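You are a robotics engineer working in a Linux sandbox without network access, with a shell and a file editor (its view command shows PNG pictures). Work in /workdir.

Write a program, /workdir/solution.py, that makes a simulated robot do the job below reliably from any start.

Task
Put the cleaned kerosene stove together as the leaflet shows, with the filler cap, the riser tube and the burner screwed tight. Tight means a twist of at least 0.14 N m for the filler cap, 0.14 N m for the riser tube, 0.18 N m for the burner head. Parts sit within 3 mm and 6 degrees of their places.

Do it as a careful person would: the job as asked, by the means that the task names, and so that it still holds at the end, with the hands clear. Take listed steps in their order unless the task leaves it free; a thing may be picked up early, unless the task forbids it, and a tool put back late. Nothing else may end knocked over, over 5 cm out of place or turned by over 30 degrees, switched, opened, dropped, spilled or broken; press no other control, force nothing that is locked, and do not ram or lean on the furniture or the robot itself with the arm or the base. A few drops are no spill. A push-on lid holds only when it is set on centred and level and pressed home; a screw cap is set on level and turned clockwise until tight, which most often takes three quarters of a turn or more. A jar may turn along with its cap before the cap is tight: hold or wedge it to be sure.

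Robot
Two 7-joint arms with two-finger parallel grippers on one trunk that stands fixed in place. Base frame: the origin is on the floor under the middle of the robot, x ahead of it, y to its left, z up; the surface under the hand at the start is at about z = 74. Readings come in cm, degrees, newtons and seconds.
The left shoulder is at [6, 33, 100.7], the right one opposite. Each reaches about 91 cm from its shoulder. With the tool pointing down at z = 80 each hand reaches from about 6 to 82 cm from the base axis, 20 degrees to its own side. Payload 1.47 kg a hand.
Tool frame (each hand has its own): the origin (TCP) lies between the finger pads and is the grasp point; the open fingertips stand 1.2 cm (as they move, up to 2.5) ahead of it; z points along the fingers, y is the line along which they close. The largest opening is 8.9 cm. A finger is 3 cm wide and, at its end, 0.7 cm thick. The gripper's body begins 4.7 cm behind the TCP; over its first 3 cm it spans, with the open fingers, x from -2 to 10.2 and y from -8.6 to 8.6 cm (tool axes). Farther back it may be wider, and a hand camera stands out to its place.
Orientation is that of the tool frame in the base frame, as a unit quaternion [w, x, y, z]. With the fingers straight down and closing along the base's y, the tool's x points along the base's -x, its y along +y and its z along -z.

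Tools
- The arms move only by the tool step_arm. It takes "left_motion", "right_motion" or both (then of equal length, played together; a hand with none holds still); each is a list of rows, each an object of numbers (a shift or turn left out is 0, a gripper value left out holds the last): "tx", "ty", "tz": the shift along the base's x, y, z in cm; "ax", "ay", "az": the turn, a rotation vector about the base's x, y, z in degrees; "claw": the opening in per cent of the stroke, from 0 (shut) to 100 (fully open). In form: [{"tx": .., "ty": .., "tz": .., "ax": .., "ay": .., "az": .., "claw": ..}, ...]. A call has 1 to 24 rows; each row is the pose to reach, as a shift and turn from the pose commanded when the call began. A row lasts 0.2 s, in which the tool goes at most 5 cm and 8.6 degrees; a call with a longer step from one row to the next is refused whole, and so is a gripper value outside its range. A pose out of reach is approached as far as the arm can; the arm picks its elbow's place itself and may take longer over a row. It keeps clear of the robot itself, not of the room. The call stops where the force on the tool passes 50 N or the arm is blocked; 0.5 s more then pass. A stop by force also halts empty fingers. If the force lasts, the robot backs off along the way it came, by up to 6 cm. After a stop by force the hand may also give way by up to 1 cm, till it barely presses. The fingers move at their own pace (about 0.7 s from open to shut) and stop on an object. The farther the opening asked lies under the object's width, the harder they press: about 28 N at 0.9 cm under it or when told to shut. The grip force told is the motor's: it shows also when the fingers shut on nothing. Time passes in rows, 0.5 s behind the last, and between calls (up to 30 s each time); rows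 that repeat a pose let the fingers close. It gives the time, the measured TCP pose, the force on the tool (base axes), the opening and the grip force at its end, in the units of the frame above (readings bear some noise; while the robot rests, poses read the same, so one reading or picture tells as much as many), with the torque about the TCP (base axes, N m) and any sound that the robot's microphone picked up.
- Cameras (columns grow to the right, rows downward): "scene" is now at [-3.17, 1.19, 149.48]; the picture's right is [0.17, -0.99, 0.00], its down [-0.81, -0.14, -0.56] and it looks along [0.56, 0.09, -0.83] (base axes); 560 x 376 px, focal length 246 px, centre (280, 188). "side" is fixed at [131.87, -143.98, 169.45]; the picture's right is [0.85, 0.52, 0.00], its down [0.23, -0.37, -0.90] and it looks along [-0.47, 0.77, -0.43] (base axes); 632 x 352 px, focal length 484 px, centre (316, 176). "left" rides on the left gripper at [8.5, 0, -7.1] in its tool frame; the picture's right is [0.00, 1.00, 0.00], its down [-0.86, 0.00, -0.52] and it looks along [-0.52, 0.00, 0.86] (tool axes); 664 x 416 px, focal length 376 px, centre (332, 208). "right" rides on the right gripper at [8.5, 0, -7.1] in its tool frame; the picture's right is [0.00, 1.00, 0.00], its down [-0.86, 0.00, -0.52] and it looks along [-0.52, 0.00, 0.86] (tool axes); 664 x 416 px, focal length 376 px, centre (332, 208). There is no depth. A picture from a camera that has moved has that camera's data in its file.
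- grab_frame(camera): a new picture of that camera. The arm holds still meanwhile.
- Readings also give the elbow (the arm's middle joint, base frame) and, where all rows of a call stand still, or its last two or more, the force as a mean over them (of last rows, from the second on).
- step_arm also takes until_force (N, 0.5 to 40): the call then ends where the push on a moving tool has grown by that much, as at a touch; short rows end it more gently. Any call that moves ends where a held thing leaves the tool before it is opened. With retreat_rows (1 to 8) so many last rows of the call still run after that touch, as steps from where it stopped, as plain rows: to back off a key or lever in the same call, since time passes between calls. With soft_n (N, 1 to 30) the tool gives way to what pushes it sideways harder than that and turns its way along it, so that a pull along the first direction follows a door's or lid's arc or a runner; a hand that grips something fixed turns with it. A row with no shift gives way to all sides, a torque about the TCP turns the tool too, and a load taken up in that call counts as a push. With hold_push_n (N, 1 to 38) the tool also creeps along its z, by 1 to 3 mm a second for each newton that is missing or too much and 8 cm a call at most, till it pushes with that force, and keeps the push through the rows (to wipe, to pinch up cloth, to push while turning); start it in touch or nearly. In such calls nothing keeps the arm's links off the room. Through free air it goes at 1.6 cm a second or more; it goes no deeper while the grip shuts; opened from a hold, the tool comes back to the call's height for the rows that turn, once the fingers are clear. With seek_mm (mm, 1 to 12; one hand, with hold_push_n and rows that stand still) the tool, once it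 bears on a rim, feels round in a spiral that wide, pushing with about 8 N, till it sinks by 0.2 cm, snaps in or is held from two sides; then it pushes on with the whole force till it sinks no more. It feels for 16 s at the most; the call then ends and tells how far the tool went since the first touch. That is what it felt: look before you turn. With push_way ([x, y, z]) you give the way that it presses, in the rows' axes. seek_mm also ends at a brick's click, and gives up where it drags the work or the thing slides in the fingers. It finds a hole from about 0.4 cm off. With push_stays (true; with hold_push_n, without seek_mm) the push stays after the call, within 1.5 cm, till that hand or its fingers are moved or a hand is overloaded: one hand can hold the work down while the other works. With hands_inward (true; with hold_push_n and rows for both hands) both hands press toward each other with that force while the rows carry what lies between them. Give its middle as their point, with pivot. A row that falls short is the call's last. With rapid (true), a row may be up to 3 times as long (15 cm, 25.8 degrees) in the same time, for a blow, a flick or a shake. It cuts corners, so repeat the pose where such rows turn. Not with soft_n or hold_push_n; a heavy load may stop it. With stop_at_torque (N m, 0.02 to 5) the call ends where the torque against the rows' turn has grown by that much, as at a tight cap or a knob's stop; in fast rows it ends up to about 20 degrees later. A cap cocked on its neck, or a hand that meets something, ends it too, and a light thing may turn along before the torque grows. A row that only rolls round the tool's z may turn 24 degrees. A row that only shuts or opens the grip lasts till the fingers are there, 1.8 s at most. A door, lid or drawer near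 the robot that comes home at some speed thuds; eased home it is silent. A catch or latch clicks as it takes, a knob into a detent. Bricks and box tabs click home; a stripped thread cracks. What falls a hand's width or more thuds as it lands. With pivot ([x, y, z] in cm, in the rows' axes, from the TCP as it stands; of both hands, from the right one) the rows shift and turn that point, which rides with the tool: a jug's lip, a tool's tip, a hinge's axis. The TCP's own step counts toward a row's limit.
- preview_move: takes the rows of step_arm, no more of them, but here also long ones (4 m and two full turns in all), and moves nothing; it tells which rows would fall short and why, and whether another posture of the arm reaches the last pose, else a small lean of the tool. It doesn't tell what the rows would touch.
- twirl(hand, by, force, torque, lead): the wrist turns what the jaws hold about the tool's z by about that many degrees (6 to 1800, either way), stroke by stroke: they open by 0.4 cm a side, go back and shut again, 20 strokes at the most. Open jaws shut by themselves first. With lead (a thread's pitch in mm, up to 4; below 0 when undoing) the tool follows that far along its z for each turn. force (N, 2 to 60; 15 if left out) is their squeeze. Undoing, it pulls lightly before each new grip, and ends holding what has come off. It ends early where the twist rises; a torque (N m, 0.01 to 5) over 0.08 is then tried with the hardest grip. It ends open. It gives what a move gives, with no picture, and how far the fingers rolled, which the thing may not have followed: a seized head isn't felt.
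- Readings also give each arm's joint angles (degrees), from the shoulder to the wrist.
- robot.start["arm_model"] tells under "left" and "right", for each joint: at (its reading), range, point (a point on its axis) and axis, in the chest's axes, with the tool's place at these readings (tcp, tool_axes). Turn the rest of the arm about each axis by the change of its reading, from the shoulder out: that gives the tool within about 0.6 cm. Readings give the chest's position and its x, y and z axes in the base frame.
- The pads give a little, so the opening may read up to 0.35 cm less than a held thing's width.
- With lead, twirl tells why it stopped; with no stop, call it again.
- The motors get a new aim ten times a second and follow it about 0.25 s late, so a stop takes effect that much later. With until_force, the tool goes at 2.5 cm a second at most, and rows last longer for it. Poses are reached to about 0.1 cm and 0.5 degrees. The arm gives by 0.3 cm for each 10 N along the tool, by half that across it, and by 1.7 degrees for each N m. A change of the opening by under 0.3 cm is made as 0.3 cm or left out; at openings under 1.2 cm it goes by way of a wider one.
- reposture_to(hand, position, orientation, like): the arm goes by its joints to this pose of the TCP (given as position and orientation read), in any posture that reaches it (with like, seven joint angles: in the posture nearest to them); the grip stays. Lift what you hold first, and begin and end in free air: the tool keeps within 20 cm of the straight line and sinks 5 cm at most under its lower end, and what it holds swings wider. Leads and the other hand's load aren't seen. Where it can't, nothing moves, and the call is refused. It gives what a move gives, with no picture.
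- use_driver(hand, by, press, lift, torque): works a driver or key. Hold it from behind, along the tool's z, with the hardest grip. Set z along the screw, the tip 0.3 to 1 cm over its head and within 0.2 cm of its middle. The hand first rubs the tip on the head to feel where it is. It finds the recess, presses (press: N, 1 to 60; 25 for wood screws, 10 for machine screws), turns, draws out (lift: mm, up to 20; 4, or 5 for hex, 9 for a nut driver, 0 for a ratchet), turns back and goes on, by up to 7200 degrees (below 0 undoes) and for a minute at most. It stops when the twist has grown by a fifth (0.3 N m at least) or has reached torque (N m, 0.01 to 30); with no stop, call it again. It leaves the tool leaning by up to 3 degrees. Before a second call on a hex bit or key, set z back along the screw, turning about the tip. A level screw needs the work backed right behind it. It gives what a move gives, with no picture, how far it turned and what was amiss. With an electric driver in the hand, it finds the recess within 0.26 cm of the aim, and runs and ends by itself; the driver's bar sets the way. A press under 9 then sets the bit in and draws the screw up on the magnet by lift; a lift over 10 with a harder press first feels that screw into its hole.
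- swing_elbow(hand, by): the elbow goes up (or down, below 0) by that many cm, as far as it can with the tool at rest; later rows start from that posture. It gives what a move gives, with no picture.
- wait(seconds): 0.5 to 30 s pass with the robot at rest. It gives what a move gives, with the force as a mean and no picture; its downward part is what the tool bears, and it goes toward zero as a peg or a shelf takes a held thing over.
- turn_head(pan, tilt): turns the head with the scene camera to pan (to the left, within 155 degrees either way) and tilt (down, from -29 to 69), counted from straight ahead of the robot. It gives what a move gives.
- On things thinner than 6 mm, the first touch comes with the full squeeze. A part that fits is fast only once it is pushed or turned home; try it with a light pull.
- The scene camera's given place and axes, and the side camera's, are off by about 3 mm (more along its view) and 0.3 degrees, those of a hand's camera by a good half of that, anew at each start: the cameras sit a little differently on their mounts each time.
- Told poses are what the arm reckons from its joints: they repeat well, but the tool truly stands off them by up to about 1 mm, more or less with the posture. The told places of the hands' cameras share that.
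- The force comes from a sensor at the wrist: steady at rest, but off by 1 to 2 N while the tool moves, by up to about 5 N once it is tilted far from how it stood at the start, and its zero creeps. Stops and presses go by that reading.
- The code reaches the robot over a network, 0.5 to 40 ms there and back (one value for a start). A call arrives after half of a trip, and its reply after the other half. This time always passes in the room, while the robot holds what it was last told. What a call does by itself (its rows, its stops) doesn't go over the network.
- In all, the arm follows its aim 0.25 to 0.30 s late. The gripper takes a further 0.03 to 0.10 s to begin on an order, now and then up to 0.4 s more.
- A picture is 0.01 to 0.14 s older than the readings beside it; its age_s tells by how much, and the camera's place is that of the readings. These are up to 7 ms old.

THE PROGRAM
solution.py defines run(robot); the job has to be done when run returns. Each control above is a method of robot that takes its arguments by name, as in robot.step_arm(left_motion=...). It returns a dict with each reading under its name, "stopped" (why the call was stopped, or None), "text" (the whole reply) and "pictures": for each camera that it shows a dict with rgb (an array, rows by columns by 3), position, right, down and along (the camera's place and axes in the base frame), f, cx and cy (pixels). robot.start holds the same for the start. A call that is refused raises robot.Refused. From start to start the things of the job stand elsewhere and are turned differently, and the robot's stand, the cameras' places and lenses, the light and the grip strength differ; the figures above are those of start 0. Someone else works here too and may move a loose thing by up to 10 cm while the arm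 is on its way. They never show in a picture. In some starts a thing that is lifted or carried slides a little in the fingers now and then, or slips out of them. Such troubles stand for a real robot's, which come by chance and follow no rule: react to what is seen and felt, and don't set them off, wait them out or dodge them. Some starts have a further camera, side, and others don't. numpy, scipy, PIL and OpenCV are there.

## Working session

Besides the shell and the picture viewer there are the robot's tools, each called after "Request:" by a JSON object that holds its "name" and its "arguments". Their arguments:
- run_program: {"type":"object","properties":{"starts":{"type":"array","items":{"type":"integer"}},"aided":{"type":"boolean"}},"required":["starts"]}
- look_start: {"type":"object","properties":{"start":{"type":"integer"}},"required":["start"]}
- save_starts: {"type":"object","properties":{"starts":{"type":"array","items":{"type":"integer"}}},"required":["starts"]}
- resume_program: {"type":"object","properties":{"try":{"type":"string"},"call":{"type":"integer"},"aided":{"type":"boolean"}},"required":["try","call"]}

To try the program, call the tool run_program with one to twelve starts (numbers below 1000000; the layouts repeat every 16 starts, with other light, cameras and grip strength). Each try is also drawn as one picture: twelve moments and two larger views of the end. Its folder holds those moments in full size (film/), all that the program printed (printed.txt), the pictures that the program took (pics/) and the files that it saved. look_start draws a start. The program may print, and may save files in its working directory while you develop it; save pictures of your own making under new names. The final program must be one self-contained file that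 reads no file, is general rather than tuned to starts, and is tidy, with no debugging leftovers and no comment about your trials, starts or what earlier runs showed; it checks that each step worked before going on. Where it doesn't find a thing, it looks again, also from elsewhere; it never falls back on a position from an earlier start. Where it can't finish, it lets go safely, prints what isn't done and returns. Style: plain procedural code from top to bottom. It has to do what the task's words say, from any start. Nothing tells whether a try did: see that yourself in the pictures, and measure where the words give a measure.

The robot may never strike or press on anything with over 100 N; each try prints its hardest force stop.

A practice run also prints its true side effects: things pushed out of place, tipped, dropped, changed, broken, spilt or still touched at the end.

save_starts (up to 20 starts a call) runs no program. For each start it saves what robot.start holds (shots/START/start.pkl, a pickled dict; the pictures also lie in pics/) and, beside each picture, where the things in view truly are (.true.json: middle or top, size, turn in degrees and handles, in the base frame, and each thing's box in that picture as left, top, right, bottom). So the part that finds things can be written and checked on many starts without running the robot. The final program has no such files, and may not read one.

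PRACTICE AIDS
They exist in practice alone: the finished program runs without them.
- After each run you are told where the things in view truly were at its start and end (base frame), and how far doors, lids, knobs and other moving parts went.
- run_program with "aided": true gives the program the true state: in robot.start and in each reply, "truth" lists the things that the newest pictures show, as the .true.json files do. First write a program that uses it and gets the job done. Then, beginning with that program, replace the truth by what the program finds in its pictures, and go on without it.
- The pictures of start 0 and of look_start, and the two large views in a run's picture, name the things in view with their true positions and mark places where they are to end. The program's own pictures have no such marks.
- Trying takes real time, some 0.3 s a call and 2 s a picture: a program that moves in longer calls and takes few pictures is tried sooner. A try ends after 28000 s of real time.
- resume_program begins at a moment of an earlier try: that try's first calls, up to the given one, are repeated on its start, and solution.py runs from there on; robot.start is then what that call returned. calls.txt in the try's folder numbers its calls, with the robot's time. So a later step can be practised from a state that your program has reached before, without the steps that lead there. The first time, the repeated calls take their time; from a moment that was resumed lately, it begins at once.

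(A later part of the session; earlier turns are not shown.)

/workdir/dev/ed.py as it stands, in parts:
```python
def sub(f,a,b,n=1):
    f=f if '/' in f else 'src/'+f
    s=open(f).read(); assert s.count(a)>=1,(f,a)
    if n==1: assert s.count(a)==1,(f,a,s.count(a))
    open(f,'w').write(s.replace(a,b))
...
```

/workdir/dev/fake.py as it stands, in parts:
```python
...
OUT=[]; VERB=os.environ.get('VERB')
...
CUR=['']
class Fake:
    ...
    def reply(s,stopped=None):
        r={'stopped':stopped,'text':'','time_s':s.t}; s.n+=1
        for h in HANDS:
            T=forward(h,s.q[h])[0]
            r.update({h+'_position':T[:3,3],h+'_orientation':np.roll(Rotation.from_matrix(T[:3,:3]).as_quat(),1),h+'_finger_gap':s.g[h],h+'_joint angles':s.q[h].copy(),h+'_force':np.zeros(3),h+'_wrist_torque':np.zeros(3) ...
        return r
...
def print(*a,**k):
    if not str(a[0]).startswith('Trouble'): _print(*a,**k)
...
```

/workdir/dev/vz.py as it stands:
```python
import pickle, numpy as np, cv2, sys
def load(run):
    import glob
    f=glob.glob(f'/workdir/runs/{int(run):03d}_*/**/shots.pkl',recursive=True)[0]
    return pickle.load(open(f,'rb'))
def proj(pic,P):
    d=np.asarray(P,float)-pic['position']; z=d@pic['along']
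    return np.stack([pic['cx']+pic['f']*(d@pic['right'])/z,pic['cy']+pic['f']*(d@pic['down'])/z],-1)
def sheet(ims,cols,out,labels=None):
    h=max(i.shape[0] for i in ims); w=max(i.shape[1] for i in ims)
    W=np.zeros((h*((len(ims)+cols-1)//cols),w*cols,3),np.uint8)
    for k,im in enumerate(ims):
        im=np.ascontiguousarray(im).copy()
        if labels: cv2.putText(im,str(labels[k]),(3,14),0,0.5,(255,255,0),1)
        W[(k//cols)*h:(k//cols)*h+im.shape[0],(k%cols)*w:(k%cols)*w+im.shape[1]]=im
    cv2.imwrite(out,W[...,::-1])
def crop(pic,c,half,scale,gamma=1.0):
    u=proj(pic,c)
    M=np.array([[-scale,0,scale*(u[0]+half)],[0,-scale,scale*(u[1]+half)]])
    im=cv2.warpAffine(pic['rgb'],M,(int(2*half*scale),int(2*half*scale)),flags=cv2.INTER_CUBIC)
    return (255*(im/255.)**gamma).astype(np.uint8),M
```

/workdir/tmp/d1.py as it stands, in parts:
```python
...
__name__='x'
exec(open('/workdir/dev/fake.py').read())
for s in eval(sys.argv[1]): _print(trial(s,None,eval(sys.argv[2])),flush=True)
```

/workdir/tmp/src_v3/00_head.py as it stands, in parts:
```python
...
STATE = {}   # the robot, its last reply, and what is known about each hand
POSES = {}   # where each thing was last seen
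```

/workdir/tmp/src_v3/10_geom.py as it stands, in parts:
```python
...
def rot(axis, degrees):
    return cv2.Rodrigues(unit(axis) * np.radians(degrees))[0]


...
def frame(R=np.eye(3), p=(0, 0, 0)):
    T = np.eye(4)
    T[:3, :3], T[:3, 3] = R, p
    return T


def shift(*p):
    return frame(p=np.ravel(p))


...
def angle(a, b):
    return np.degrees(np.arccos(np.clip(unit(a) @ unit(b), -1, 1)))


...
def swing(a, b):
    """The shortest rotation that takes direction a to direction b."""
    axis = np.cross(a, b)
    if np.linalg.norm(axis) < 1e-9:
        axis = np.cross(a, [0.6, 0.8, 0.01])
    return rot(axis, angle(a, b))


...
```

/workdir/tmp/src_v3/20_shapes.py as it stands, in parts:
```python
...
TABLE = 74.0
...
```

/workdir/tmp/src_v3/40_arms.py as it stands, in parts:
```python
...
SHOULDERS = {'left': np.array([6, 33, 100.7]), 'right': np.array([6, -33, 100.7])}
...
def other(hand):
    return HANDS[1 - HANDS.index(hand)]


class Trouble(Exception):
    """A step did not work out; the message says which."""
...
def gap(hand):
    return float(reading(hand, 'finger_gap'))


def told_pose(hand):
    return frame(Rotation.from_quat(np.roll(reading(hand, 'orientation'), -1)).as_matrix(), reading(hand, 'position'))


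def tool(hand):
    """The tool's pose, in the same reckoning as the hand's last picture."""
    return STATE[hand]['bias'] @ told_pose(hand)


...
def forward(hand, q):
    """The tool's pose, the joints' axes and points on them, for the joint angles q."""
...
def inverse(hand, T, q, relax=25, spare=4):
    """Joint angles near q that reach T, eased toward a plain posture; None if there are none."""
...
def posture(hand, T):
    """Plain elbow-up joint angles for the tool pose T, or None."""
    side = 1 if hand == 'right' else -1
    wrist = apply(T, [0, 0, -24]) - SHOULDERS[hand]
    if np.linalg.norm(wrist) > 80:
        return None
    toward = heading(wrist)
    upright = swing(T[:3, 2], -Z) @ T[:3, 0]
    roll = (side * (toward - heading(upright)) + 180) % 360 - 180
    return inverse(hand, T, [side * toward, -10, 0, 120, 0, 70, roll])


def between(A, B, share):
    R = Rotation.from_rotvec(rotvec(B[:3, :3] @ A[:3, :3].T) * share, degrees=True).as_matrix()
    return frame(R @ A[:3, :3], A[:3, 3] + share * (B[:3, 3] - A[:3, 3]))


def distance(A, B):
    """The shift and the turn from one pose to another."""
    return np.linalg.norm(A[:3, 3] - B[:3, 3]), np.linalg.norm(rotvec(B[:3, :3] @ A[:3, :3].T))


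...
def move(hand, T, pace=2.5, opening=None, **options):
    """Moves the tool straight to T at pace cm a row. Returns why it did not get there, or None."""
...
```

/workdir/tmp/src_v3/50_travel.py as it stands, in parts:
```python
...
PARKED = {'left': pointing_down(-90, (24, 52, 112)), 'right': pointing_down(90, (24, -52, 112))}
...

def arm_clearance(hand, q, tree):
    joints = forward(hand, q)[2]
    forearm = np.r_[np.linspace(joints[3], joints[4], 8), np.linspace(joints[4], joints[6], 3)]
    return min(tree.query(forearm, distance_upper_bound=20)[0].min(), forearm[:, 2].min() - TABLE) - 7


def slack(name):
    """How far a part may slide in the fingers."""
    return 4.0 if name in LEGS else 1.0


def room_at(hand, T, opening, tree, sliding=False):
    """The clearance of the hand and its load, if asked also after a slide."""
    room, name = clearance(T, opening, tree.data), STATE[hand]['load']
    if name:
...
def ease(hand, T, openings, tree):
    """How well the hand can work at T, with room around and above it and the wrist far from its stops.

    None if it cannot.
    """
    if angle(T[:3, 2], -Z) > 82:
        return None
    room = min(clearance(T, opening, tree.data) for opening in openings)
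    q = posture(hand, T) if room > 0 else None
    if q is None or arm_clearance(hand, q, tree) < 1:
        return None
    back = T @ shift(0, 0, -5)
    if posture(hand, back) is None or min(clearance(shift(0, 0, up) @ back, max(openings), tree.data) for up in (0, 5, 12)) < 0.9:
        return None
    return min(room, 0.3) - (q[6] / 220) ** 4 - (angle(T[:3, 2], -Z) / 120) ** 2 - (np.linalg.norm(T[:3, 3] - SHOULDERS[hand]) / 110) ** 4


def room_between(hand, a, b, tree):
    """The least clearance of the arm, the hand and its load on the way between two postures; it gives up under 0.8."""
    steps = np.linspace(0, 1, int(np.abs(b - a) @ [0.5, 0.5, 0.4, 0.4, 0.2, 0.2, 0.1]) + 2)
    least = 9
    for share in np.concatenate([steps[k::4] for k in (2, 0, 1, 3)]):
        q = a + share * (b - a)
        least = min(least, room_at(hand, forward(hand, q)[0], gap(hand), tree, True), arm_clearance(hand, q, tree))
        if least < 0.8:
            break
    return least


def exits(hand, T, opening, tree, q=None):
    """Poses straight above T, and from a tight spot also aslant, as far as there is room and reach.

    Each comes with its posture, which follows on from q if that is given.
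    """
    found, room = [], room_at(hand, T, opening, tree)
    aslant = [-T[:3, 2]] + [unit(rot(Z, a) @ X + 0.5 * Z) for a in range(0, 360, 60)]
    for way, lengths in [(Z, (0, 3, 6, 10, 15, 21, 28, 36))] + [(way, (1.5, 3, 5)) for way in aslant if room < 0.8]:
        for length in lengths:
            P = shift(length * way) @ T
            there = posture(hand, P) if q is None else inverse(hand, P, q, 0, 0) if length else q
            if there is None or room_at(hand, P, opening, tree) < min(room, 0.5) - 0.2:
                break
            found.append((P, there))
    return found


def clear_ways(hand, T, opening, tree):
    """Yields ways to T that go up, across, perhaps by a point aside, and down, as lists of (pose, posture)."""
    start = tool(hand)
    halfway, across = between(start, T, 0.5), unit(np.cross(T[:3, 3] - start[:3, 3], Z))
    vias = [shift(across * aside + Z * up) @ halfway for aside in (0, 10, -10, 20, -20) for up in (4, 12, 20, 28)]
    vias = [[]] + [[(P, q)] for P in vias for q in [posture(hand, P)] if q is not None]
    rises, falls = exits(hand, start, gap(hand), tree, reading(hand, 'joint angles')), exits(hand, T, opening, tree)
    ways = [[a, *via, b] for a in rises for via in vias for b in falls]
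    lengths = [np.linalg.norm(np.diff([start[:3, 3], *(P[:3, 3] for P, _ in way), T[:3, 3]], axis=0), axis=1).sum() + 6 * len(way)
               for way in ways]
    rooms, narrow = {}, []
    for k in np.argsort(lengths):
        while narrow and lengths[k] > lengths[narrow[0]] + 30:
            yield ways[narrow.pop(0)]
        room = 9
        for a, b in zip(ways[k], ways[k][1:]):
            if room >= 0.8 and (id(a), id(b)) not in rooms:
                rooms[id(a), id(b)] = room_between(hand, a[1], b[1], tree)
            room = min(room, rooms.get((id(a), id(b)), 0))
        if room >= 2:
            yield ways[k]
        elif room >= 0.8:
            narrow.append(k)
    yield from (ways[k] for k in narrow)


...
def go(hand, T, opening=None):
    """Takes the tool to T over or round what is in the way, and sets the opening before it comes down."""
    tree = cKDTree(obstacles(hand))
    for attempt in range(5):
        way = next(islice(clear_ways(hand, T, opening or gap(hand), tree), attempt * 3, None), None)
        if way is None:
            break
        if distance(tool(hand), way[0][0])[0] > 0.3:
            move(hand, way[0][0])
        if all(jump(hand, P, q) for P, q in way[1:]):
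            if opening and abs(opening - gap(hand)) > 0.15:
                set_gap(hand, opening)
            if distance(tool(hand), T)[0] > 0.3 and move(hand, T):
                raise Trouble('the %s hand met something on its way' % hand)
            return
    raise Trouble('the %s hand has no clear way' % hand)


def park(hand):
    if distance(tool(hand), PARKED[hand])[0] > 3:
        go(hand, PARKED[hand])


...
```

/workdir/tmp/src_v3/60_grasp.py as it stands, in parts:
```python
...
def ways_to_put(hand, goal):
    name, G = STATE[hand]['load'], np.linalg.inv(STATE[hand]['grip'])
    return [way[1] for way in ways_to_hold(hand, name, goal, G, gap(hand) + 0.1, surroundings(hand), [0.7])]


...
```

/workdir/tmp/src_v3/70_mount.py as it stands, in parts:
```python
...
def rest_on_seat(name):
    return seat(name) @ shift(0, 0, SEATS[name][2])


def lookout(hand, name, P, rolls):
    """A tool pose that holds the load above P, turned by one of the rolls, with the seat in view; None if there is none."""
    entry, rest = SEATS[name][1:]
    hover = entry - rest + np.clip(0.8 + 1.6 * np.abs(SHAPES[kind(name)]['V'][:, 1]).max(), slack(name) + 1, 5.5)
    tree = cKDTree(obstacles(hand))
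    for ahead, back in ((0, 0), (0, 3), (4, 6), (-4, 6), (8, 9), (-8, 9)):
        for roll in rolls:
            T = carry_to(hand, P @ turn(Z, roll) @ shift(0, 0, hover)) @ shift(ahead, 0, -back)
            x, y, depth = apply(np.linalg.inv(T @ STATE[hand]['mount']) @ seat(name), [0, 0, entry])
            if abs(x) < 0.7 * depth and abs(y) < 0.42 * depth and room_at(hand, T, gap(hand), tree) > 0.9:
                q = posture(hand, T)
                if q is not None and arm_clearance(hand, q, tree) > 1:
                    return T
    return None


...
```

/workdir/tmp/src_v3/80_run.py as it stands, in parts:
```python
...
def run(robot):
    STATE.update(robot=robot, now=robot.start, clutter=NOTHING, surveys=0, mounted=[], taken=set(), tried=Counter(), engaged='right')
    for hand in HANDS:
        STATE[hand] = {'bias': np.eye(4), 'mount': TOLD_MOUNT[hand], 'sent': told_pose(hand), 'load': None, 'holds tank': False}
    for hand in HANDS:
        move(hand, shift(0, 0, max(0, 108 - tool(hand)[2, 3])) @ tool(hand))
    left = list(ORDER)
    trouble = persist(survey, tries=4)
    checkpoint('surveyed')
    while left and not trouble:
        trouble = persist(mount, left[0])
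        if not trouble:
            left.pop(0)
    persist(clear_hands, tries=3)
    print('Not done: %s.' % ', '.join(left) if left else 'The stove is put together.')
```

Request:
{"name": "run_program", "arguments": {"starts": [7,10,2]}}

```text
start 7: the program ran to its end; ended at 812 s after 249 calls; force stops 0; side effects: none; picture: runs/024_start7/film.png
truly, at the start (base frame, cm): stove tank middle [58.4, 12.7, 79.4], turned 13.0 degrees; spirit cup middle [43.5, -15.0, 75.4], turned -90.0 degrees; flame ring middle [52.0, -7.5, 75.7], turned -90.0 degrees; flame cap middle [50.9, -18.4, 75.9], turned -28.0 degrees; pump plunger middle [59.7, 42.4, 78.4], turned 118.0 degrees; stove leg middle [48.2, 35.6, 84.3], turned -91.0 degrees; stove leg middle [53.7, 35.5, 84.3], turned -91.0 degrees; stove leg middle [59.2, 35.5, 84.3], turned -91.0 degrees; pan ring middle [64.0, -15.0, 76.1], turned -90.0 degrees; filler cap middle [52.1, -25.7, 75.6], turned -5.0 degrees; riser tube middle [47.0, -26.2, 76.1], turned -24.0 degrees; burner head middle [43.5, -6.5, 77.2], turned -90.0 degrees; leg rack middle [56.7, 37.5, 75.9], turned -91.0 degrees; burner parts board middle [56.5, -15.0, 74.8], turned -90.0 degrees
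truly, at the end (base frame, cm): stove tank middle [58.4, 12.7, 79.4], turned 13.0 degrees; spirit cup middle [43.5, -15.0, 75.4], turned -90.0 degrees; flame ring middle [52.0, -7.5, 75.7], turned -90.0 degrees; flame cap middle [50.9, -18.4, 75.9], turned -28.0 degrees; pump plunger middle [59.7, 42.4, 78.4], turned 118.0 degrees; stove leg middle [48.2, 35.6, 84.3], turned -91.0 degrees; stove leg middle [53.7, 35.5, 84.3], turned -91.0 degrees; stove leg middle [59.2, 35.5, 84.3], turned -91.0 degrees; pan ring middle [64.0, -15.0, 76.1], turned -90.0 degrees; filler cap middle [52.1, -25.7, 75.6], turned -5.0 degrees; riser tube middle [47.0, -26.2, 76.1], turned -24.0 degrees; burner head middle [43.5, -6.5, 77.2], turned -90.0 degrees; burner parts board middle [56.5, -15.0, 74.8], turned -90.0 degrees
197 1

start 10: the program ran to its end; ended at 866 s after 265 calls; force stops 0; side effects: none; picture: runs/024_start10/film.png
truly, at the start (base frame, cm): stove tank middle [53.4, 9.7, 79.4], turned 0.0 degrees; spirit cup middle [38.5, -20.0, 75.4], turned -90.0 degrees; flame ring middle [48.6, -6.4, 75.5], turned -173.0 degrees; flame cap middle [46.0, -21.0, 75.9], turned -90.0 degrees; pump plunger middle [61.7, 45.0, 77.6], turned -49.0 degrees; stove leg middle [43.5, 29.1, 84.3], turned -89.0 degrees; stove leg middle [49.0, 29.3, 84.3], turned -89.0 degrees; stove leg middle [54.5, 29.4, 84.3], turned -89.0 degrees; pan ring middle [59.0, -20.0, 76.1], turned -90.0 degrees; filler cap middle [43.1, -32.0, 75.6], turned 89.0 degrees; riser tube middle [39.2, -26.1, 76.1], turned 32.0 degrees; burner head middle [36.3, -10.2, 77.2], turned 79.0 degrees; leg rack middle [51.9, 31.3, 75.9], turned -89.0 degrees; burner parts board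 middle [51.5, -20.0, 74.8], turned -90.0 degrees
truly, at the end (base frame, cm): stove tank middle [53.4, 9.7, 79.4], turned 0.0 degrees; spirit cup middle [38.5, -20.0, 75.4], turned -90.0 degrees; flame ring middle [48.6, -6.4, 75.5], turned -173.0 degrees; flame cap middle [46.0, -21.0, 75.9], turned -90.0 degrees; pump plunger middle [61.7, 45.0, 77.6], turned -49.0 degrees; stove leg middle [43.5, 29.1, 84.3], turned -89.0 degrees; stove leg middle [49.0, 29.3, 84.3], turned -89.0 degrees; stove leg middle [54.5, 29.4, 84.3], turned -89.0 degrees; pan ring middle [59.0, -20.0, 76.1], turned -90.0 degrees; filler cap middle [43.1, -32.0, 75.6], turned 89.0 degrees; riser tube middle [39.2, -26.1, 76.1], turned 32.0 degrees; burner head middle [36.3, -10.2, 77.2], turned 79.0 degrees; leg rack middle [51.9, 31.3, 75.9], turned -89.0 degrees; burner parts board middle [51.5, -20.0, 74.8], turned -90.0 degrees
201 2

start 2: the program ran to its end; ended at 797 s after 256 calls; force stops 0; side effects: none; picture: runs/024_start2/film.png
truly, at the start (base frame, cm): stove tank middle [47.4, 9.6, 79.4], turned -101.0 degrees; spirit cup middle [33.5, -20.0, 75.4], turned -90.0 degrees; flame ring middle [46.3, -6.6, 75.5], turned -74.0 degrees; flame cap middle [40.3, -22.9, 75.9], turned 136.0 degrees; pump plunger middle [42.2, 36.2, 78.4], turned 59.0 degrees; stove leg middle [37.5, 29.7, 84.3], turned -84.0 degrees; stove leg middle [43.0, 30.3, 84.3], turned -84.0 degrees; stove leg middle [48.4, 30.8, 84.3], turned -84.0 degrees; pan ring middle [54.0, -20.0, 76.1], turned -90.0 degrees; filler cap middle [41.0, -29.0, 75.6], turned -90.0 degrees; riser tube middle [33.5, -28.5, 77.1], turned -90.0 degrees; burner head middle [37.7, -11.4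, 77.2], turned 28.0 degrees; burner parts board middle [46.5, -20.0, 74.8], turned -90.0 degrees; leg rack middle [45.7, 32.6, 75.9], turned -84.0 degrees
truly, at the end (base frame, cm): stove tank middle [47.4, 9.6, 79.4], turned -101.0 degrees; spirit cup middle [33.5, -20.0, 75.4], turned -90.0 degrees; flame ring middle [46.3, -6.6, 75.5], turned -74.0 degrees; flame cap middle [40.3, -22.9, 75.9], turned 136.0 degrees; pump plunger middle [42.2, 36.2, 78.4], turned 59.0 degrees; stove leg middle [37.5, 29.7, 84.3], turned -84.0 degrees; stove leg middle [43.0, 30.3, 84.3], turned -84.0 degrees; stove leg middle [48.4, 30.8, 84.3], turned -84.0 degrees; pan ring middle [54.0, -20.0, 76.1], turned -90.0 degrees; filler cap middle [41.0, -29.0, 75.6], turned -90.0 degrees; riser tube middle [33.5, -28.5, 77.1], turned -90.0 degrees; burner head middle [37.7, -11.4, 77.2], turned 28.0 degrees; burner parts board middle [46.5, -20.0, 74.8], turned -90.0 degrees; stove leaflet middle [78.0, -24.0, 87.3], turned -102.0 degrees
194 4
```

```bash
cd /workdir && grep -h -A3 "^NO\|^SHORT" runs/024_start7/log.txt | grep -v "^[0-9]\|^--\|REFUSED" | cut -c1-420 | head -50
```

```text
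NO right [ 20.37 -26.99  99.99] [-0.24  0.87 -0.44] [-41.05 -35.02  -0.02 156.15  33.08 114.49  42.23] every row is in reach
```

```bash
cd /workdir && grep -h "^NO\|^SHORT" runs/024_start*/log.txt | cut -c1-420
```

```text
NO left [ 21.4  -20.4   95.12] [ 0.17 -0.2  -0.96] [ 76.28   8.04  -0.32 114.16  -9.72  44.58  57.69] left hand would fall short: row 1 (row 1: the arm would meet the other arm; short by 0.8 cm and 1.0 degrees; no clear posture reaches the last pose from here; it does with the tool turned by [-13.0, 6.0, -4.0] degrees about the base axes)
NO right [20.66 20.2  91.79] [ 0.35  0.25 -0.9 ] [ 82.34   8.29  -3.62 121.85 -30.14  34.75 150.18] right hand would fall short: row 1 (row 1: the arm would meet the other arm; short by 1.0 cm and 2.0 degrees; no clear posture reaches the last pose from here; it does with the tool turned by [0.0, 14.0, 4.0] degrees about the base axes)
NO left [20.25 32.43 92.  ] [ 0.47  0.66 -0.59] [ 112.37  -64.8   -27.25  173.85  -41.35  122.14 -151.72] left hand would fall short: row 1 (row 1: the arm would meet the robot's body; short by 5.5 cm and 12.0 degrees; no clear posture reaches the last pose from here; it does with the tool turned by [-5.0, 11.0, 8.0] degrees about the base axes)
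NO left [37.05  1.89 94.28] [ 0.12 -0.25 -0.96] [  43.64  -13.54   -0.58  140.22    8.95   38.81 -123.08] every row is in reach
NO left [21.61 32.06 86.84] [ 0.05  0.75 -0.66] [  53.18  -29.89   -0.72  168.22  -30.35   83.16 -123.18] left hand would fall short: row 1 (row 1: the arm would meet the robot's body; short by 6.0 cm and 79.0 degrees; another posture of the arm reaches the last pose)
NO right [21.78 26.59 94.46] [-0.14  0.48 -0.87] [ 69.92  14.77   2.1  111.37  30.66  32.04 -53.25] right hand would fall short: row 1 (row 1: joint 7 at its end (1 is at the shoulder); short by 20.7 cm and 76.0 degrees; no clear posture reaches the last pose from here; it does with the tool turned by [-3.0, 13.0, 8.0] degrees about the base axes)
NO right [ 20.37 -26.99  99.99] [-0.24  0.87 -0.44] [-41.05 -35.02  -0.02 156.15  33.08 114.49  42.23] every row is in reach
```

```bash
cd /workdir && cat dev/fake.py; cat dev/data.py | head -60
```

```text
# kinematic stand-in for the robot: tests planning and travel, with perfect perception
exec(open('/workdir/dev/data.py').read())
import traceback, os
OUT=[]; VERB=os.environ.get('VERB')
def log(*a):
    if a[0] in ('TROUBLE',): OUT.append('\n   !! '+str(a[1]))
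    if a[0]=='plan' and (a[2]<0.2 or a[-1] or VERB): OUT.append(f"[{CUR[0][:7]} {a[1][0]} m{a[2]} w{a[3]} t{a[6]} L{a[8]}{' VIA'*a[9]}]")
    if a[0]=='turning': OUT.append(f"<{a[2][0]}{a[4]}>")
def note(*a): pass
def checkpoint(*a): pass
CUR=['']
class Fake:
    class Refused(Exception): pass
    def __init__(s,st):
        s.start=st; s.q={h:np.array(st[h+'_joint angles'],float) for h in HANDS}; s.g={h:8.89 for h in HANDS}; s.w={h:0 for h in HANDS}; s.t=0; s.n=0; s.low={}
    def reply(s,stopped=None):
        r={'stopped':stopped,'text':'','time_s':s.t}; s.n+=1
        for h in HANDS:
            T=forward(h,s.q[h])[0]
            r.update({h+'_position':T[:3,3],h+'_orientation':np.roll(Rotation.from_matrix(T[:3,:3]).as_quat(),1),h+'_finger_gap':s.g[h],h+'_joint angles':s.q[h].copy(),h+'_force':np.zeros(3),h+'_wrist_torque':np.zeros(3)})
        return r
    def step_arm(s,left_motion=None,right_motion=None,**o):
        h='left' if left_motion else 'right'; rows=left_motion or right_motion; T0=forward(h,s.q[h])[0]; s.t+=.5+.2*len(rows)
        assert len(rows)<=24
        for r in rows:
            T=frame(Rotation.from_rotvec([r['ax'],r['ay'],r['az']],degrees=True).as_matrix()@T0[:3,:3],T0[:3,3]+[r['tx'],r['ty'],r['tz']])
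            q=inverse(h,T,s.q[h],0,0)
            if q is None: OUT.append(f'\n   ~~ row falls short {CUR[0]} {h} {T[:3,3].round()} {s.q[h].round()} '+' '.join(f.name for f in traceback.extract_stack()[-6:-3])); break
            s.q[h]=q
            if 'claw' in r: s.g[h]=max(r['claw']*STROKE/100,min(s.w[h],s.g[h]))
        if 'until_force' not in o and 'stop_at_torque' not in o and 'tank' in POSES:
            ot=arm_points(other(h),s.q[other(h)],s.g[other(h)])
            c=min(clearance(shift(0,0,50)@forward(h,s.q[h])[0],s.g[h],ot+50*Z)+1,arm_clearance(h,s.q[h],cKDTree(ot))+1)
            if c<1.1: OUT.append(f'\n   ~~ arms close {c:.1f} {CUR[0]} {h} {forward(h,s.q[h])[0][:3,3].round()} {forward(other(h),s.q[other(h)])[0][:3,3].round()} hand {clearance(forward(h,s.q[h])[0],s.g[h],ot):.1f} '+' '.join(f.name for f in traceback.extract_stack()[-8:-4]))
        return s.reply()
    def reposture_to(s,hand,position,orientation,like):
        s.t+=1+np.abs(np.array(like)-s.q[hand]).max()/60; s.q[hand]=np.array(like); return s.reply()
def look(hand): return {'hiders':[],'T':tool(hand),'hand':hand,'tool':tool(hand)}
def in_hand(*a): return 1
def find_stove(*a): return True
def refit(name,views): return POSES[name],1
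def polish(name,T,*a): return T,1
def candidates(name,views,spots): return [(POSES[CUR[0]],1)]
def among(name,views): return views
def survey():
    for h in HANDS: overview(h)
_take,_hold,_stroke,_letgo=take,hold_tank,stroke,let_go
def take(name,plan): STATE['robot'].w[plan['hand']]=plan['width']; _take(name,plan)
def hold_tank(hand,T,w): STATE['robot'].w[hand]=w; STATE['robot'].w[other(hand)]=GRIPS[CUR[0]][0][0]; _hold(hand,T,w)
def stroke(hand,span,pace,wanted):
    t,f=_stroke(hand,span,pace,wanted); return t,0.3*((np.linalg.inv(seat(CUR[0]))@POSES[CUR[0]])[2,3]<0.1)
def let_go(hand):
    n=STATE[hand]['load']; move(hand,shift(0,0,.5)@tool(hand)); _letgo(hand)
_mount=mount
def mount(name): CUR[0]=name; _mount(name)
def trial(s,change=None,order=None):
    global ORDER
    P,c,st=pickle.load(open(f'/workdir/tmp/scene{s}.pkl','rb'))
    POSES.clear(); POSES.update(P); OUT.clear(); r=Fake(st); t0=time.time()
    STATE.update(robot=r,clutter=np.r_[c,NOTHING],surveys=0,mounted=[],taken=set(),tried=Counter(),engaged='right'); STATE['now']=r.reply()
    for h in HANDS: STATE[h]={'bias':np.eye(4),'mount':TOLD_MOUNT[h],'sent':told_pose(h),'load':None,'holds tank':False}
    for h in HANDS: move(h,shift(0,0,max(0,108-tool(h)[2,3]))@tool(h))
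    if not order: survey()
    for name in ORDER:
        if order and name not in order:
            if ORDER.index(name)>ORDER.index(order[-1]): break
            POSES[name]=seat(name); STATE['mounted'].append(name); continue
        if change: change(name)
        if persist(mount,name,tries=3): OUT.append('\n   FAILED '+name); r.q={h:posture(h,PARKED[h]) for h in HANDS}; STATE['now']=r.reply(); [STATE[h].update({'load':None,'holds tank':False}) for h in HANDS]; POSES[name]=seat(name); STATE['mounted']=list(ORDER[:ORDER.index(name)+1])
    persist(clear_hands)
    return f'{s}: sim {r.t:.0f}s {r.n} calls cpu {time.time()-t0:.0f}s '+' '.join(OUT)
_go=go
def go(hand,T,opening=None):
    try: _go(hand,T,opening)
    except Trouble as e:
        tree=cKDTree(obstacles(hand))
        r=exits(hand,tool(hand),gap(hand),tree,reading(hand,'joint angles')); f=exits(hand,T,opening or gap(hand),tree)
        g=lambda c:[(round(float(P[2,3]),1),round(float(room_at(hand,P,gap(hand),tree)),2),round(float(arm_clearance(hand,q,tree)),1)) for P,q in c]
        OUT.append(f"\n   GO FAIL {[x.name for x in traceback.extract_stack()[-4:-1]]} from {tool(hand)[:3,3].round(1)} {tool(hand)[:3,2].round(2)} {reading(hand,'joint angles').round()} to {T[:3,3].round(1)} {T[:3,2].round(2)} {posture(hand,T)}\n      rises {g(r)}\n      falls {g(f)}")
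        raise
_print=print
def print(*a,**k):
    if not str(a[0]).startswith('Trouble'): _print(*a,**k)
if __name__=='__main__':
    for s in eval(sys.argv[1]): print(trial(s),flush=True)
import sys; sys.path.insert(0,'/workdir/dev')
import numpy as np, cv2, pickle, glob, json, time
from vz import sheet
np.set_printoptions(precision=2,suppress=True,linewidth=170)
for f in sorted(glob.glob('/workdir/src/*.py')): exec(compile(open(f).read(),f,'exec'))
def survey_views(s):
    f=sorted(glob.glob(f'/workdir/runs/009_start{s}/views.pkl')+glob.glob(f'/workdir/runs/010_start{s}/views.pkl'))[0]
    V=pickle.load(open(f,'rb'))
    if isinstance(V,tuple): V=V[0]
    for v in V: v['rgb']=v['rgb'].astype(np.float32)
    return V
def true_things(s):
    th={}
    for f in sorted(glob.glob(f'/workdir/shots/{s%16}/pics/*.true.json')):
        for t in json.load(open(f))['things']: th[(t['name'],tuple(t['centre']))]=t
    return list(th.values())
def overlay(view,items,c=None,half=None,scale=3,gamma=0.7,spacing=3):
    pts=[outline({**view,'hiders':view['hiders']+[o for o in items if o[1] is not T and len(o[0]['V'])>100 and view.get('mutual')]},s,T,spacing) for s,T in items]
    allp=np.vstack([p[1] for p in pts]+[np.zeros((0,2))])
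    if len(allp)==0: allp=np.array([[332,208.]])
    if c is None: c=(allp.min(0)+allp.max(0))/2
    if half is None: half=(allp.max(0)-allp.min(0))/2+10
    half=np.ones(2)*half
    if scale>20: scale=scale/(2*half.max())
    M=np.array([[scale,0,scale*(half[0]-c[0])],[0,scale,scale*(half[1]-c[1])]])
    im=cv2.warpAffine(view['rgb'].astype(np.float32),M,(int(2*half[0]*scale),int(2*half[1]*scale)),flags=cv2.INTER_CUBIC)
    im=(255*(np.clip(im,0,255)/255.)**gamma).astype(np.uint8)
    for own,u,n,con in pts:
        for q,cc in zip(u@M[:,:2].T+M[:,2],con):
            cv2.circle(im,(int(q[0]*16),int(q[1]*16)),12,(0,255,0) if cc else (255,0,255),-1,cv2.LINE_AA,4)
    return im
```

```bash
cd /workdir && export OMP_NUM_THREADS=1 && cat > tmp/r2.py <<'E'
exec(open('/workdir/dev/data.py').read())
class R: pass
rows=[]
for s in (7,10,2):
    st=pickle.load(open(f'shots/{s}/start.pkl','rb')); r=R(); r.start=st; STATE['robot']=r
    for hand,q0,q,T,qo,ok,q1,text in pickle.load(open(f'runs/024_start{s}/rec.pkl','rb')):
        F,_,J=forward(hand,q); S=SHOULDERS[other(hand)]
        pts=np.r_[np.linspace(J[3],J[4],8),np.linspace(J[4],J[6],4),np.linspace(J[6],F[:3,3],6)]
        col=np.linspace(S+8*Z,S-26*Z,18)
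        d=cKDTree(col).query(pts)[0].min()
        d2=cKDTree(np.linspace(SHOULDERS[hand]+8*Z,SHOULDERS[hand]-26*Z,18)).query(pts[6:])[0].min()
        Jo=forward(other(hand),qo)[2]
        d3=cKDTree(np.r_[np.linspace(Jo[1],Jo[3],9),np.linspace(Jo[3],Jo[4],9),np.linspace(Jo[4],Jo[6],9)]).query(pts)[0].min()
        mast=np.linalg.norm(np.r_[pts,np.linspace(J[1],J[3],5)][:,:2],axis=1).min()
        P=np.array([forward(hand,q0+(q-q0)*t)[0][:3,3] for t in np.linspace(0,1,25)])
        dev=cKDTree(np.linspace(P[0],P[-1],50)).query(P)[0].max(); sink=min(P[0,2],P[-1,2])-P[:,2].min()
        rows.append((ok,d,d2,d3,mast,q[3],q[5],dev,sink,np.abs(q1-q).max(),np.abs(q-q0).max()))
        if not ok: print(hand,np.array(rows[-1]).round(1),q0.round(),q.round())
A=np.array(rows); ok=A[A[:,0]>0]
for k,n in enumerate('ok other own otherarm mast q4 q6 dev sink qerr dq'.split()):
    if k: print(n,np.sort(ok[:,k])[:6].round(1),np.sort(ok[:,k])[-6:].round(1))
print(posture('left',PARKED['left']), forward('left',posture('left',PARKED['left']))[2])
E
python3 tmp/r2.py
```

```text
right [  0.   61.6  15.5  47.7  25.  156.2 114.5  18.4   0.  105.9 105.9] [ 56.  53.  -5.  50. -18.  88.  72.] [-41. -35.  -0. 156.  33. 114.  42.]
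left [  0.   19.9  39.   19.9  14.  114.2  44.6   3.5   0.   72.1  72.1] [ 37.  50.   4.  57.  19.  70. -14.] [ 76.   8.  -0. 114. -10.  45.  58.]
right [  0.   18.9  36.7  18.7  12.2 121.8  34.7   5.6   2.7  71.7  71.7] [ 11.  20.   0. 100.  26.  81. 113.] [ 82.   8.  -4. 122. -30.  35. 150.]
left [  0.   54.2   9.5  48.1  23.  173.8 122.1  11.7   0.   97.4  97.4] [  40.   33.   14.  106.   52.   68. -155.] [ 112.  -65.  -27.  174.  -41.  122. -152.]
left [  0.   46.7  27.4  47.2  28.3 140.2  38.8  11.1   5.2 111.9 111.9] [ 90. -42.   2. 173. -59. 100. -11.] [  44.  -14.   -1.  140.    9.   39. -123.]
left [  0.   52.6  14.6  49.3  25.2 168.2  83.2   1.2   0.  171.5 171.5] [  51. -104.   -2.  175.  -33.   96.   48.] [  53.  -30.   -1.  168.  -30.   83. -123.]
right [  0.   17.   40.8  18.2  16.2 111.4  32.    5.9   2.9 184.6 184.6] [ 16.  12.   2. 113.  43. 100. 131.] [ 70.  15.   2. 111.  31.  32. -53.]
other [14.9 15.9 17.6 18.7 19.2 19.4] [71.1 71.5 72.  73.5 74.4 75.6]
own [7.1 7.2 7.5 7.6 7.6 8.2] [55.8 56.  56.  56.1 56.9 57.7]
otherarm [14.9 19.  19.9 19.9 20.4 21.1] [62.8 62.8 62.9 65.5 67.  70.1]
mast [1.7 3.2 6.1 6.7 7.9 8.6] [33.5 33.5 33.5 33.5 33.5 33.5]
q4 [45.3 49.4 53.5 55.4 55.4 55.8] [173.2 174.2 175.1 176.1 176.7 176.8]
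q6 [-65.7 -64.9 -63.1 -62.7 -62.3 -61.3] [131.8 133.6 135.1 135.6 136.7 141.5]
dev [0.1 0.2 0.2 0.3 0.3 0.3] [28.4 31.5 31.8 31.8 32.1 33.8]
sink [0. 0. 0. 0. 0. 0.] [ 9.7  9.9 11.7 12.6 13.2 13.8]
qerr [0.1 0.2 0.2 0.2 0.2 0.2] [13.3 14.3 14.6 17.  18.7 20.6]
dq [21.6 26.  26.9 27.9 28.8 28.9] [314.2 316.3 316.6 318.3 320.1 330.2]
[ -46.52  -40.4     0.    126.16    0.     94.24 -136.51] [[  5.98  33.   100.7 ]
 [  5.98  33.   100.7 ]
 [ -7.09  19.22 123.01]
 [ -4.34  22.12 126.42]
 [ 18.78  46.49 136.67]
 [ 18.78  46.49 136.67]
 [ 24.    52.   126.98]]
```

```bash
cd /workdir && export OMP_NUM_THREADS=1 && cat > tmp/r3.py <<'E'
exec(open('/workdir/dev/fake.py').read().split("if __name__")[0])
s,p,n,st=pickle.load(open('runs/023_start31/cp_done_pump_plunger.pkl','rb'))
st0=pickle.load(open('shots/15/start.pkl','rb')); st0.update(st)
r=Fake(st0); STATE.update(s); STATE['robot']=r
v,poses,load=pickle.load(open('runs/023_start31/v161.pkl','rb'))
POSES.update(p); STATE['right'].update({'load':load,'grip':np.linalg.inv(v['tool'])@poses[load],'held at':2.64})
r.q={'left':posture('left',PARKED['left']),'right':posture('right',v['tool'])}; r.g['right']=2.64; STATE['now']=r.reply()
print(r.q, v['tool'])
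w=ways_to_put('right',rest_on_seat(load))
T=lookout('right',load,w[0],(0,)); q=posture('right',T); print(T,q,forward('right',q)[2])
E
python3 tmp/r3.py
```

```text
{'left': array([ -46.53,  -40.48,    0.  ,  126.18,    0.  ,   94.3 , -136.53]), 'right': array([ 20.49,  21.1 ,   3.18, 115.41,  72.4 ,  54.36,  54.21])} [[ 0.07 -0.99 -0.11 50.77]
 [-0.57 -0.13  0.81  2.95]
 [-0.82  0.   -0.58 88.78]
 [ 0.    0.    0.    1.  ]]
[[-0.51 -0.47  0.72 48.78]
 [-0.28  0.88  0.37  4.11]
 [-0.81 -0.01 -0.58 88.94]
 [ 0.    0.    0.    1.  ]] [  36.48   11.1     3.9   126.59 -135.77   15.65  -36.68] [[  6.01 -32.98 100.69]
 [  6.01 -32.98 100.69]
 [ 10.55 -29.63 129.44]
 [ 14.47 -26.28 128.44]
 [ 36.25  -7.45 108.34]
 [ 36.25  -7.45 108.34]
 [ 37.99  -1.49  97.69]]
```

```bash
cd /workdir && export OMP_NUM_THREADS=1 && cat > tmp/r4.py <<'E'
exec(open('/workdir/dev/data.py').read())
class R: pass
st=pickle.load(open(f'shots/7/start.pkl','rb')); r=R(); r.start=st; STATE['robot']=r
rng=np.random.default_rng(0); out=[]; hand='right'; none=0
for i in range(1500):
    p = [rng.uniform(20, 65), rng.uniform(-40, 25), rng.uniform(77, 100)]
    T = frame(rot(Z, rng.uniform(0, 360)) @ rot(Y, rng.uniform(0, 75)) @ rot(Z, rng.uniform(0, 360)) @ rot(X, 180), p)
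    q=posture(hand,T)
    if q is None:
        none+=1; continue
    if abs(q[4])>90:
        s=q*[1,1,1,1,1,-1,1]+[0,0,0,0,180,0,180]; s[4::2]=(s[4::2]+180)%360-180
        q2=inverse(hand,T,s); out.append((q,q2))
print(none,len(out))
for q,q2 in out[:30]: print(q.round(),None if q2 is None else q2.round())
T=np.array([[-0.51,-0.47,0.72,48.78],[-0.28,0.88,0.37,4.11],[-0.81,-0.01,-0.58,88.94],[0,0,0,1]]); T[:3,:3]=Rotation.from_matrix(T[:3,:3]).as_matrix()
q=posture(hand,T); s=q*[1,1,1,1,1,-1,1]+[0,0,0,0,180,0,180]; s[4::2]=(s[4::2]+180)%360-180; print(q,inverse(hand,T,s))
E
python3 tmp/r4.py
```

```text
297 63
[ 16.  14.  -2. 126. 138.  29. -23.] [  1.  29.   1. 133. -39. -48. 140.]
[ 37.  39.   4. 104. 121.  33.  41.] [  30.   56.   -2.   97.  -61.  -46. -145.]
[  35.  -44.    6.  171.  114.   42. -156.] [ 17.  -4.   0. 170. -65. -67. -14.]
[ 15.   8.  -2. 132. 124.  21. -12.] [ -7.  20.   3. 139. -51. -38. 146.]
[ -1.  21.  22. 119. 119.  11. 164.] [  1.  28.   3. 126. -59. -31. -29.]
[  14.    8.   -0.  136. -100.   43.  149.] [ 26.  29.   3. 126.  83. -54. -17.]
[  73.   10.   -1.  139.  -97.   34. -116.] [ 88.  29.   3. 131.  86. -45.  80.]
[ 11.   2.  -1. 148.  95.  20. -12.] [-13.  17.  -1. 144. -87. -32. 146.]
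[-25.  -3.  -2. 168. 125.  64.  91.] [ -57.   41.   17.  164.  -57.  -75. -130.]
[  11.   18.    2.  134.   97.   63. -113.] [  4.  45.   0. 118. -86. -68.  56.]
[  16.   14.   -1.  141. -109.   57.  102.] [ 26.  40.   1. 132.  73. -66. -61.]
[ 58.  -1.  -1. 134. 109.  38. -60.] [ 43.  19.  -1. 129. -73. -52. 105.]
[ 80.  11.  -1. 133. -94.  45. 145.] [ 89.  33.   4. 120.  89. -55. -23.]
[ 12.  16.   1. 155. 100.  70. -10.] [ -4.  50.   5. 146. -84. -68. 144.]
[ 75.  28.  -5. 119. 142.  25. 114.] [ 60.  40.   1. 129. -32. -43. -86.]
[   8.    6.   -0.  154.  102.   58. -142.] [ -4.  37.  -2. 146. -80. -65.  13.]
[   3.    3.   -1.  148.   99.   67. -170.] [-11.  33.   5. 136. -84. -70. -10.]
[ 56.   0.  -1. 150. 112.  33. 165.] [ 34.  21.   0. 150. -68. -47. -41.]
[  84.   -3.    1.  146. -108.   43. -116.] [101.  20.   1. 142.  73. -56.  85.]
[ 12.  -6.  -1. 145. 131.  40. -21.] [ -3.  18.   0. 148. -48. -61. 140.]
[-27.  -9.  -2. 168. 106.  56. -60.] [-48.  30.   1. 163. -75. -67.  84.]
[  65.   30.   -1.  120. -101.   40.  154.] [ 73.  49.   6. 107.  83. -50. -19.]
[  47.  -18.   -7.  166. -113.   35.  163.] [ 66.  12.   1. 167.  67. -53.  20.]
[  75.   49.  -39.   96. -133.   10. -157.] [ 57.  52.  -3. 103.  51. -40.  10.]
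[ 50.   8.   0. 137. 104.  35. -77.] [ 34.  27.  -2. 132. -78. -46.  86.]
[ 52.  12.   1. 143. 102.  39. -53.] [ 37.  33.  -2. 137. -81. -48. 107.]
[ 22.  47.  36.  98. 122.   4. 156.] [ 35.  49.   4. 105. -61. -31. -17.]
[  -8.    7.   -1.  125. -100.   12. -148.] [ 10.  16.   1. 123.  82. -27.  45.]
[  48.   42.   -6.  101. -103.   41.  -90.] [ 48.  64.   8.  79.  80. -56.  86.]
[ 64.   1.  -1. 141. 125.  36. -93.] [ 48.  21.   0. 143. -54. -55.  67.]
[  36.55   11.13    3.88  126.62 -135.8    15.78  -36.9 ] [ 40.08  20.56  15.52 138.05  42.46 -39.01 155.82]
```

```bash
cd /workdir && export OMP_NUM_THREADS=1 && python3 - <<'E'
exec(open('dev/ed.py').read())
sub('40_arms.py',"""    return inverse(hand, T, [side * toward, -10, 0, 120, 0, 70, roll])
""","""    q = inverse(hand, T, [side * toward, -10, 0, 120, 0, 70, roll])
    if q is None or abs(q[4]) < 115:
        return q
    flipped = inverse(hand, T, [*q[:4], q[4] - 180 * np.sign(q[4]), -q[5], q[6] - 180 * np.sign(q[6])])
    return q if flipped is None else flipped
""")
between('50_travel.py','def arm_clearance(','def slack(','''def arm_clearance(hand, q, tree):
    """How far the forearm and the wrist are from the things, the table and the other shoulder."""
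    T, _, joints = forward(hand, q)
    forearm = np.r_[np.linspace(joints[3], joints[4], 8), np.linspace(joints[4], joints[6], 3)]
    shoulder = np.linalg.norm(np.r_[forearm, np.linspace(joints[6], T[:3, 3], 3)] - SHOULDERS[other(hand)] - 5 * Z, axis=1).min()
    return min(tree.query(forearm, distance_upper_bound=20)[0].min() - 7, forearm[:, 2].min() - TABLE - 7, shoulder - 20)


def mishaps(hand, T):
    """How often the hand has failed to get to a pose like T."""
    return sum(distance(T, P)[0] < 6.5 and distance(T, P)[1] < 20 for P in STATE[hand]['missed'])


''')
sub('50_travel.py',"""    return min(room, 0.3) - (q[6] / 220) ** 4 - (angle(T[:3, 2], -Z) / 120) ** 2 - (np.linalg.norm(T[:3, 3] - SHOULDERS[hand]) / 110) ** 4
""","""    strain = (q[6] / 220) ** 4 + (max(q[3] - 155, 0) / 25) ** 2 + (np.linalg.norm(T[:3, 3] - SHOULDERS[hand]) / 110) ** 4
    return min(room, 0.3) - strain - (angle(T[:3, 2], -Z) / 120) ** 2 - 0.5 * mishaps(hand, T)
""")
between('50_travel.py','def room_between(','def exits(','''def room_between(hand, a, b, tree):
    """The least clearance of the arm, the hand and its load on the way between two postures; it gives up under 0.8.

    A way that swings wide or low has none, because the robot would take another.
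    """
    steps = np.linspace(0, 1, int(np.abs(b - a) @ [0.5, 0.5, 0.4, 0.4, 0.2, 0.2, 0.1]) + 2)
    line = np.linspace(forward(hand, a)[0][:3, 3], forward(hand, b)[0][:3, 3], 30)
    least = 9
    for share in np.concatenate([steps[k::4] for k in (2, 0, 1, 3)]):
        q = a + share * (b - a)
        T = forward(hand, q)[0]
        if np.linalg.norm(line - T[:3, 3], axis=1).min() > 18 or T[2, 3] < line[:, 2].min() - 4:
            return 0
        least = min(least, room_at(hand, T, gap(hand), tree, True), arm_clearance(hand, q, tree))
        if least < 0.8:
            break
    return least


''')
sub('50_travel.py',"""    vias = [shift(across * aside + Z * up) @ halfway for aside in (0, 10, -10, 20, -20) for up in (4, 12, 20, 28)]
""","""    upright = frame(swing(halfway[:3, 2], -Z) @ halfway[:3, :3], halfway[:3, 3])
    vias = [shift(across * aside + Z * up) @ P for P in ([halfway, upright] if halfway[2, 2] > -0.95 else [halfway])
            for aside in (0, 10, -10, 20, -20) for up in (4, 12, 20, 28)]
""")
between('50_travel.py',"            if distance(tool(hand), T)[0] > 0.3 and move(hand, T):","def park(","""            if distance(tool(hand), T)[0] < 0.3 or not move(hand, T):
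                return
            break
    STATE[hand]['missed'].append(T)
    raise Trouble('the %s hand did not get through' % hand)


""")
sub('70_mount.py',"room_at(hand, T, gap(hand), tree) > 0.9:","room_at(hand, T, gap(hand), tree) > 0.9 and not mishaps(hand, T):")
sub('80_run.py',"""'sent': told_pose(hand), 'load': None, 'holds tank': False}""","""'sent': told_pose(hand), 'missed': [],
                       'load': None, 'holds tank': False}""")
sub('dev/fake.py',"'sent':told_pose(h),","'sent':told_pose(h),'missed':[],")
sub('dev/fake.py',"        s.t+=1+np.abs(np.array(like)","""        P=np.array([forward(hand,s.q[hand]+(np.array(like)-s.q[hand])*t)[0][:3,3] for t in np.linspace(0,1,25)])
        if cKDTree(np.linspace(P[0],P[-1],50)).query(P)[0].max()>20 or min(P[0,2],P[-1,2])-P[:,2].min()>5: OUT.append('\\n  ~~ corridor')
        if like[3]>165: OUT.append(f'(q4 {like[3]:.0f} {CUR[0][:6]})')
        s.t+=1+np.abs(np.array(like)""")
E
(python3 dev/fake.py "[15,3,9,0]" > tmp/f1.txt 2>&1 &) ; timeout 570 python3 dev/fake.py "[13,11,14]" ; cat tmp/f1.txt
```

```text
13: sim 746s 435 calls cpu 169s <r180> (q4 166 riser ) <l180> [burner  r m0.22 w5.36 t45 L135 VIA] (q4 165 burner) [burner  l m0.13 w5.36 t67 L50] (q4 171 burner) <l180>
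11: sim 727s 426 calls cpu 102s <l180> (q4 171 pump p) <l180> <l180>
14: sim 734s 433 calls cpu 88s <l180> [riser t r m-0.35 w2.64 t71 L55] <l180> <r180>
15: sim 742s 430 calls cpu 109s <l180> 
   ~~ row falls short pump plunger left [57. 39. 91.] [-32.  -2.  23. 149. -14.  -7.  13.] go go move 
   GO FAIL ['pick_up', 'take', 'take'] from [56.7 38.8 91.4] [ 0.64  0.08 -0.77] [-32.  -2.  23. 149. -14.  -7.  13.] to [56.8 38.8 85.4] [ 0.64  0.08 -0.76] [ -4.77   9.57  -0.45 149.79   4.11 -19.49  -2.23]
      rises [(91.4, 2.8, 8.0), (94.4, 2.8, 10.2), (97.4, 2.8, 12.7), (101.4, 2.8, 31.9), (106.4, 2.8, 36.9), (112.4, 2.8, 42.9), (119.4, 2.8, 48.9), (127.4, 2.8, 49.2)]
      falls [(85.4, 2.47, 4.5), (88.4, 2.8, 6.0), (91.4, 2.8, 8.0), (95.4, 2.8, 11.0), (100.4, 2.8, 30.9), (106.4, 2.8, 36.9), (113.4, 2.8, 43.9), (121.4, 2.8, 49.0)] 
   !! the left hand did not get through [riser t r m-0.02 w2.64 t39 L55] <l180> <l180>
3: sim 784s 450 calls cpu 200s <l180> [pump pl l m0.3 w2.38 t60 L60 VIA] [pump pl r m-0.45 w2.38 t31 L115] <l180> <l180>
```

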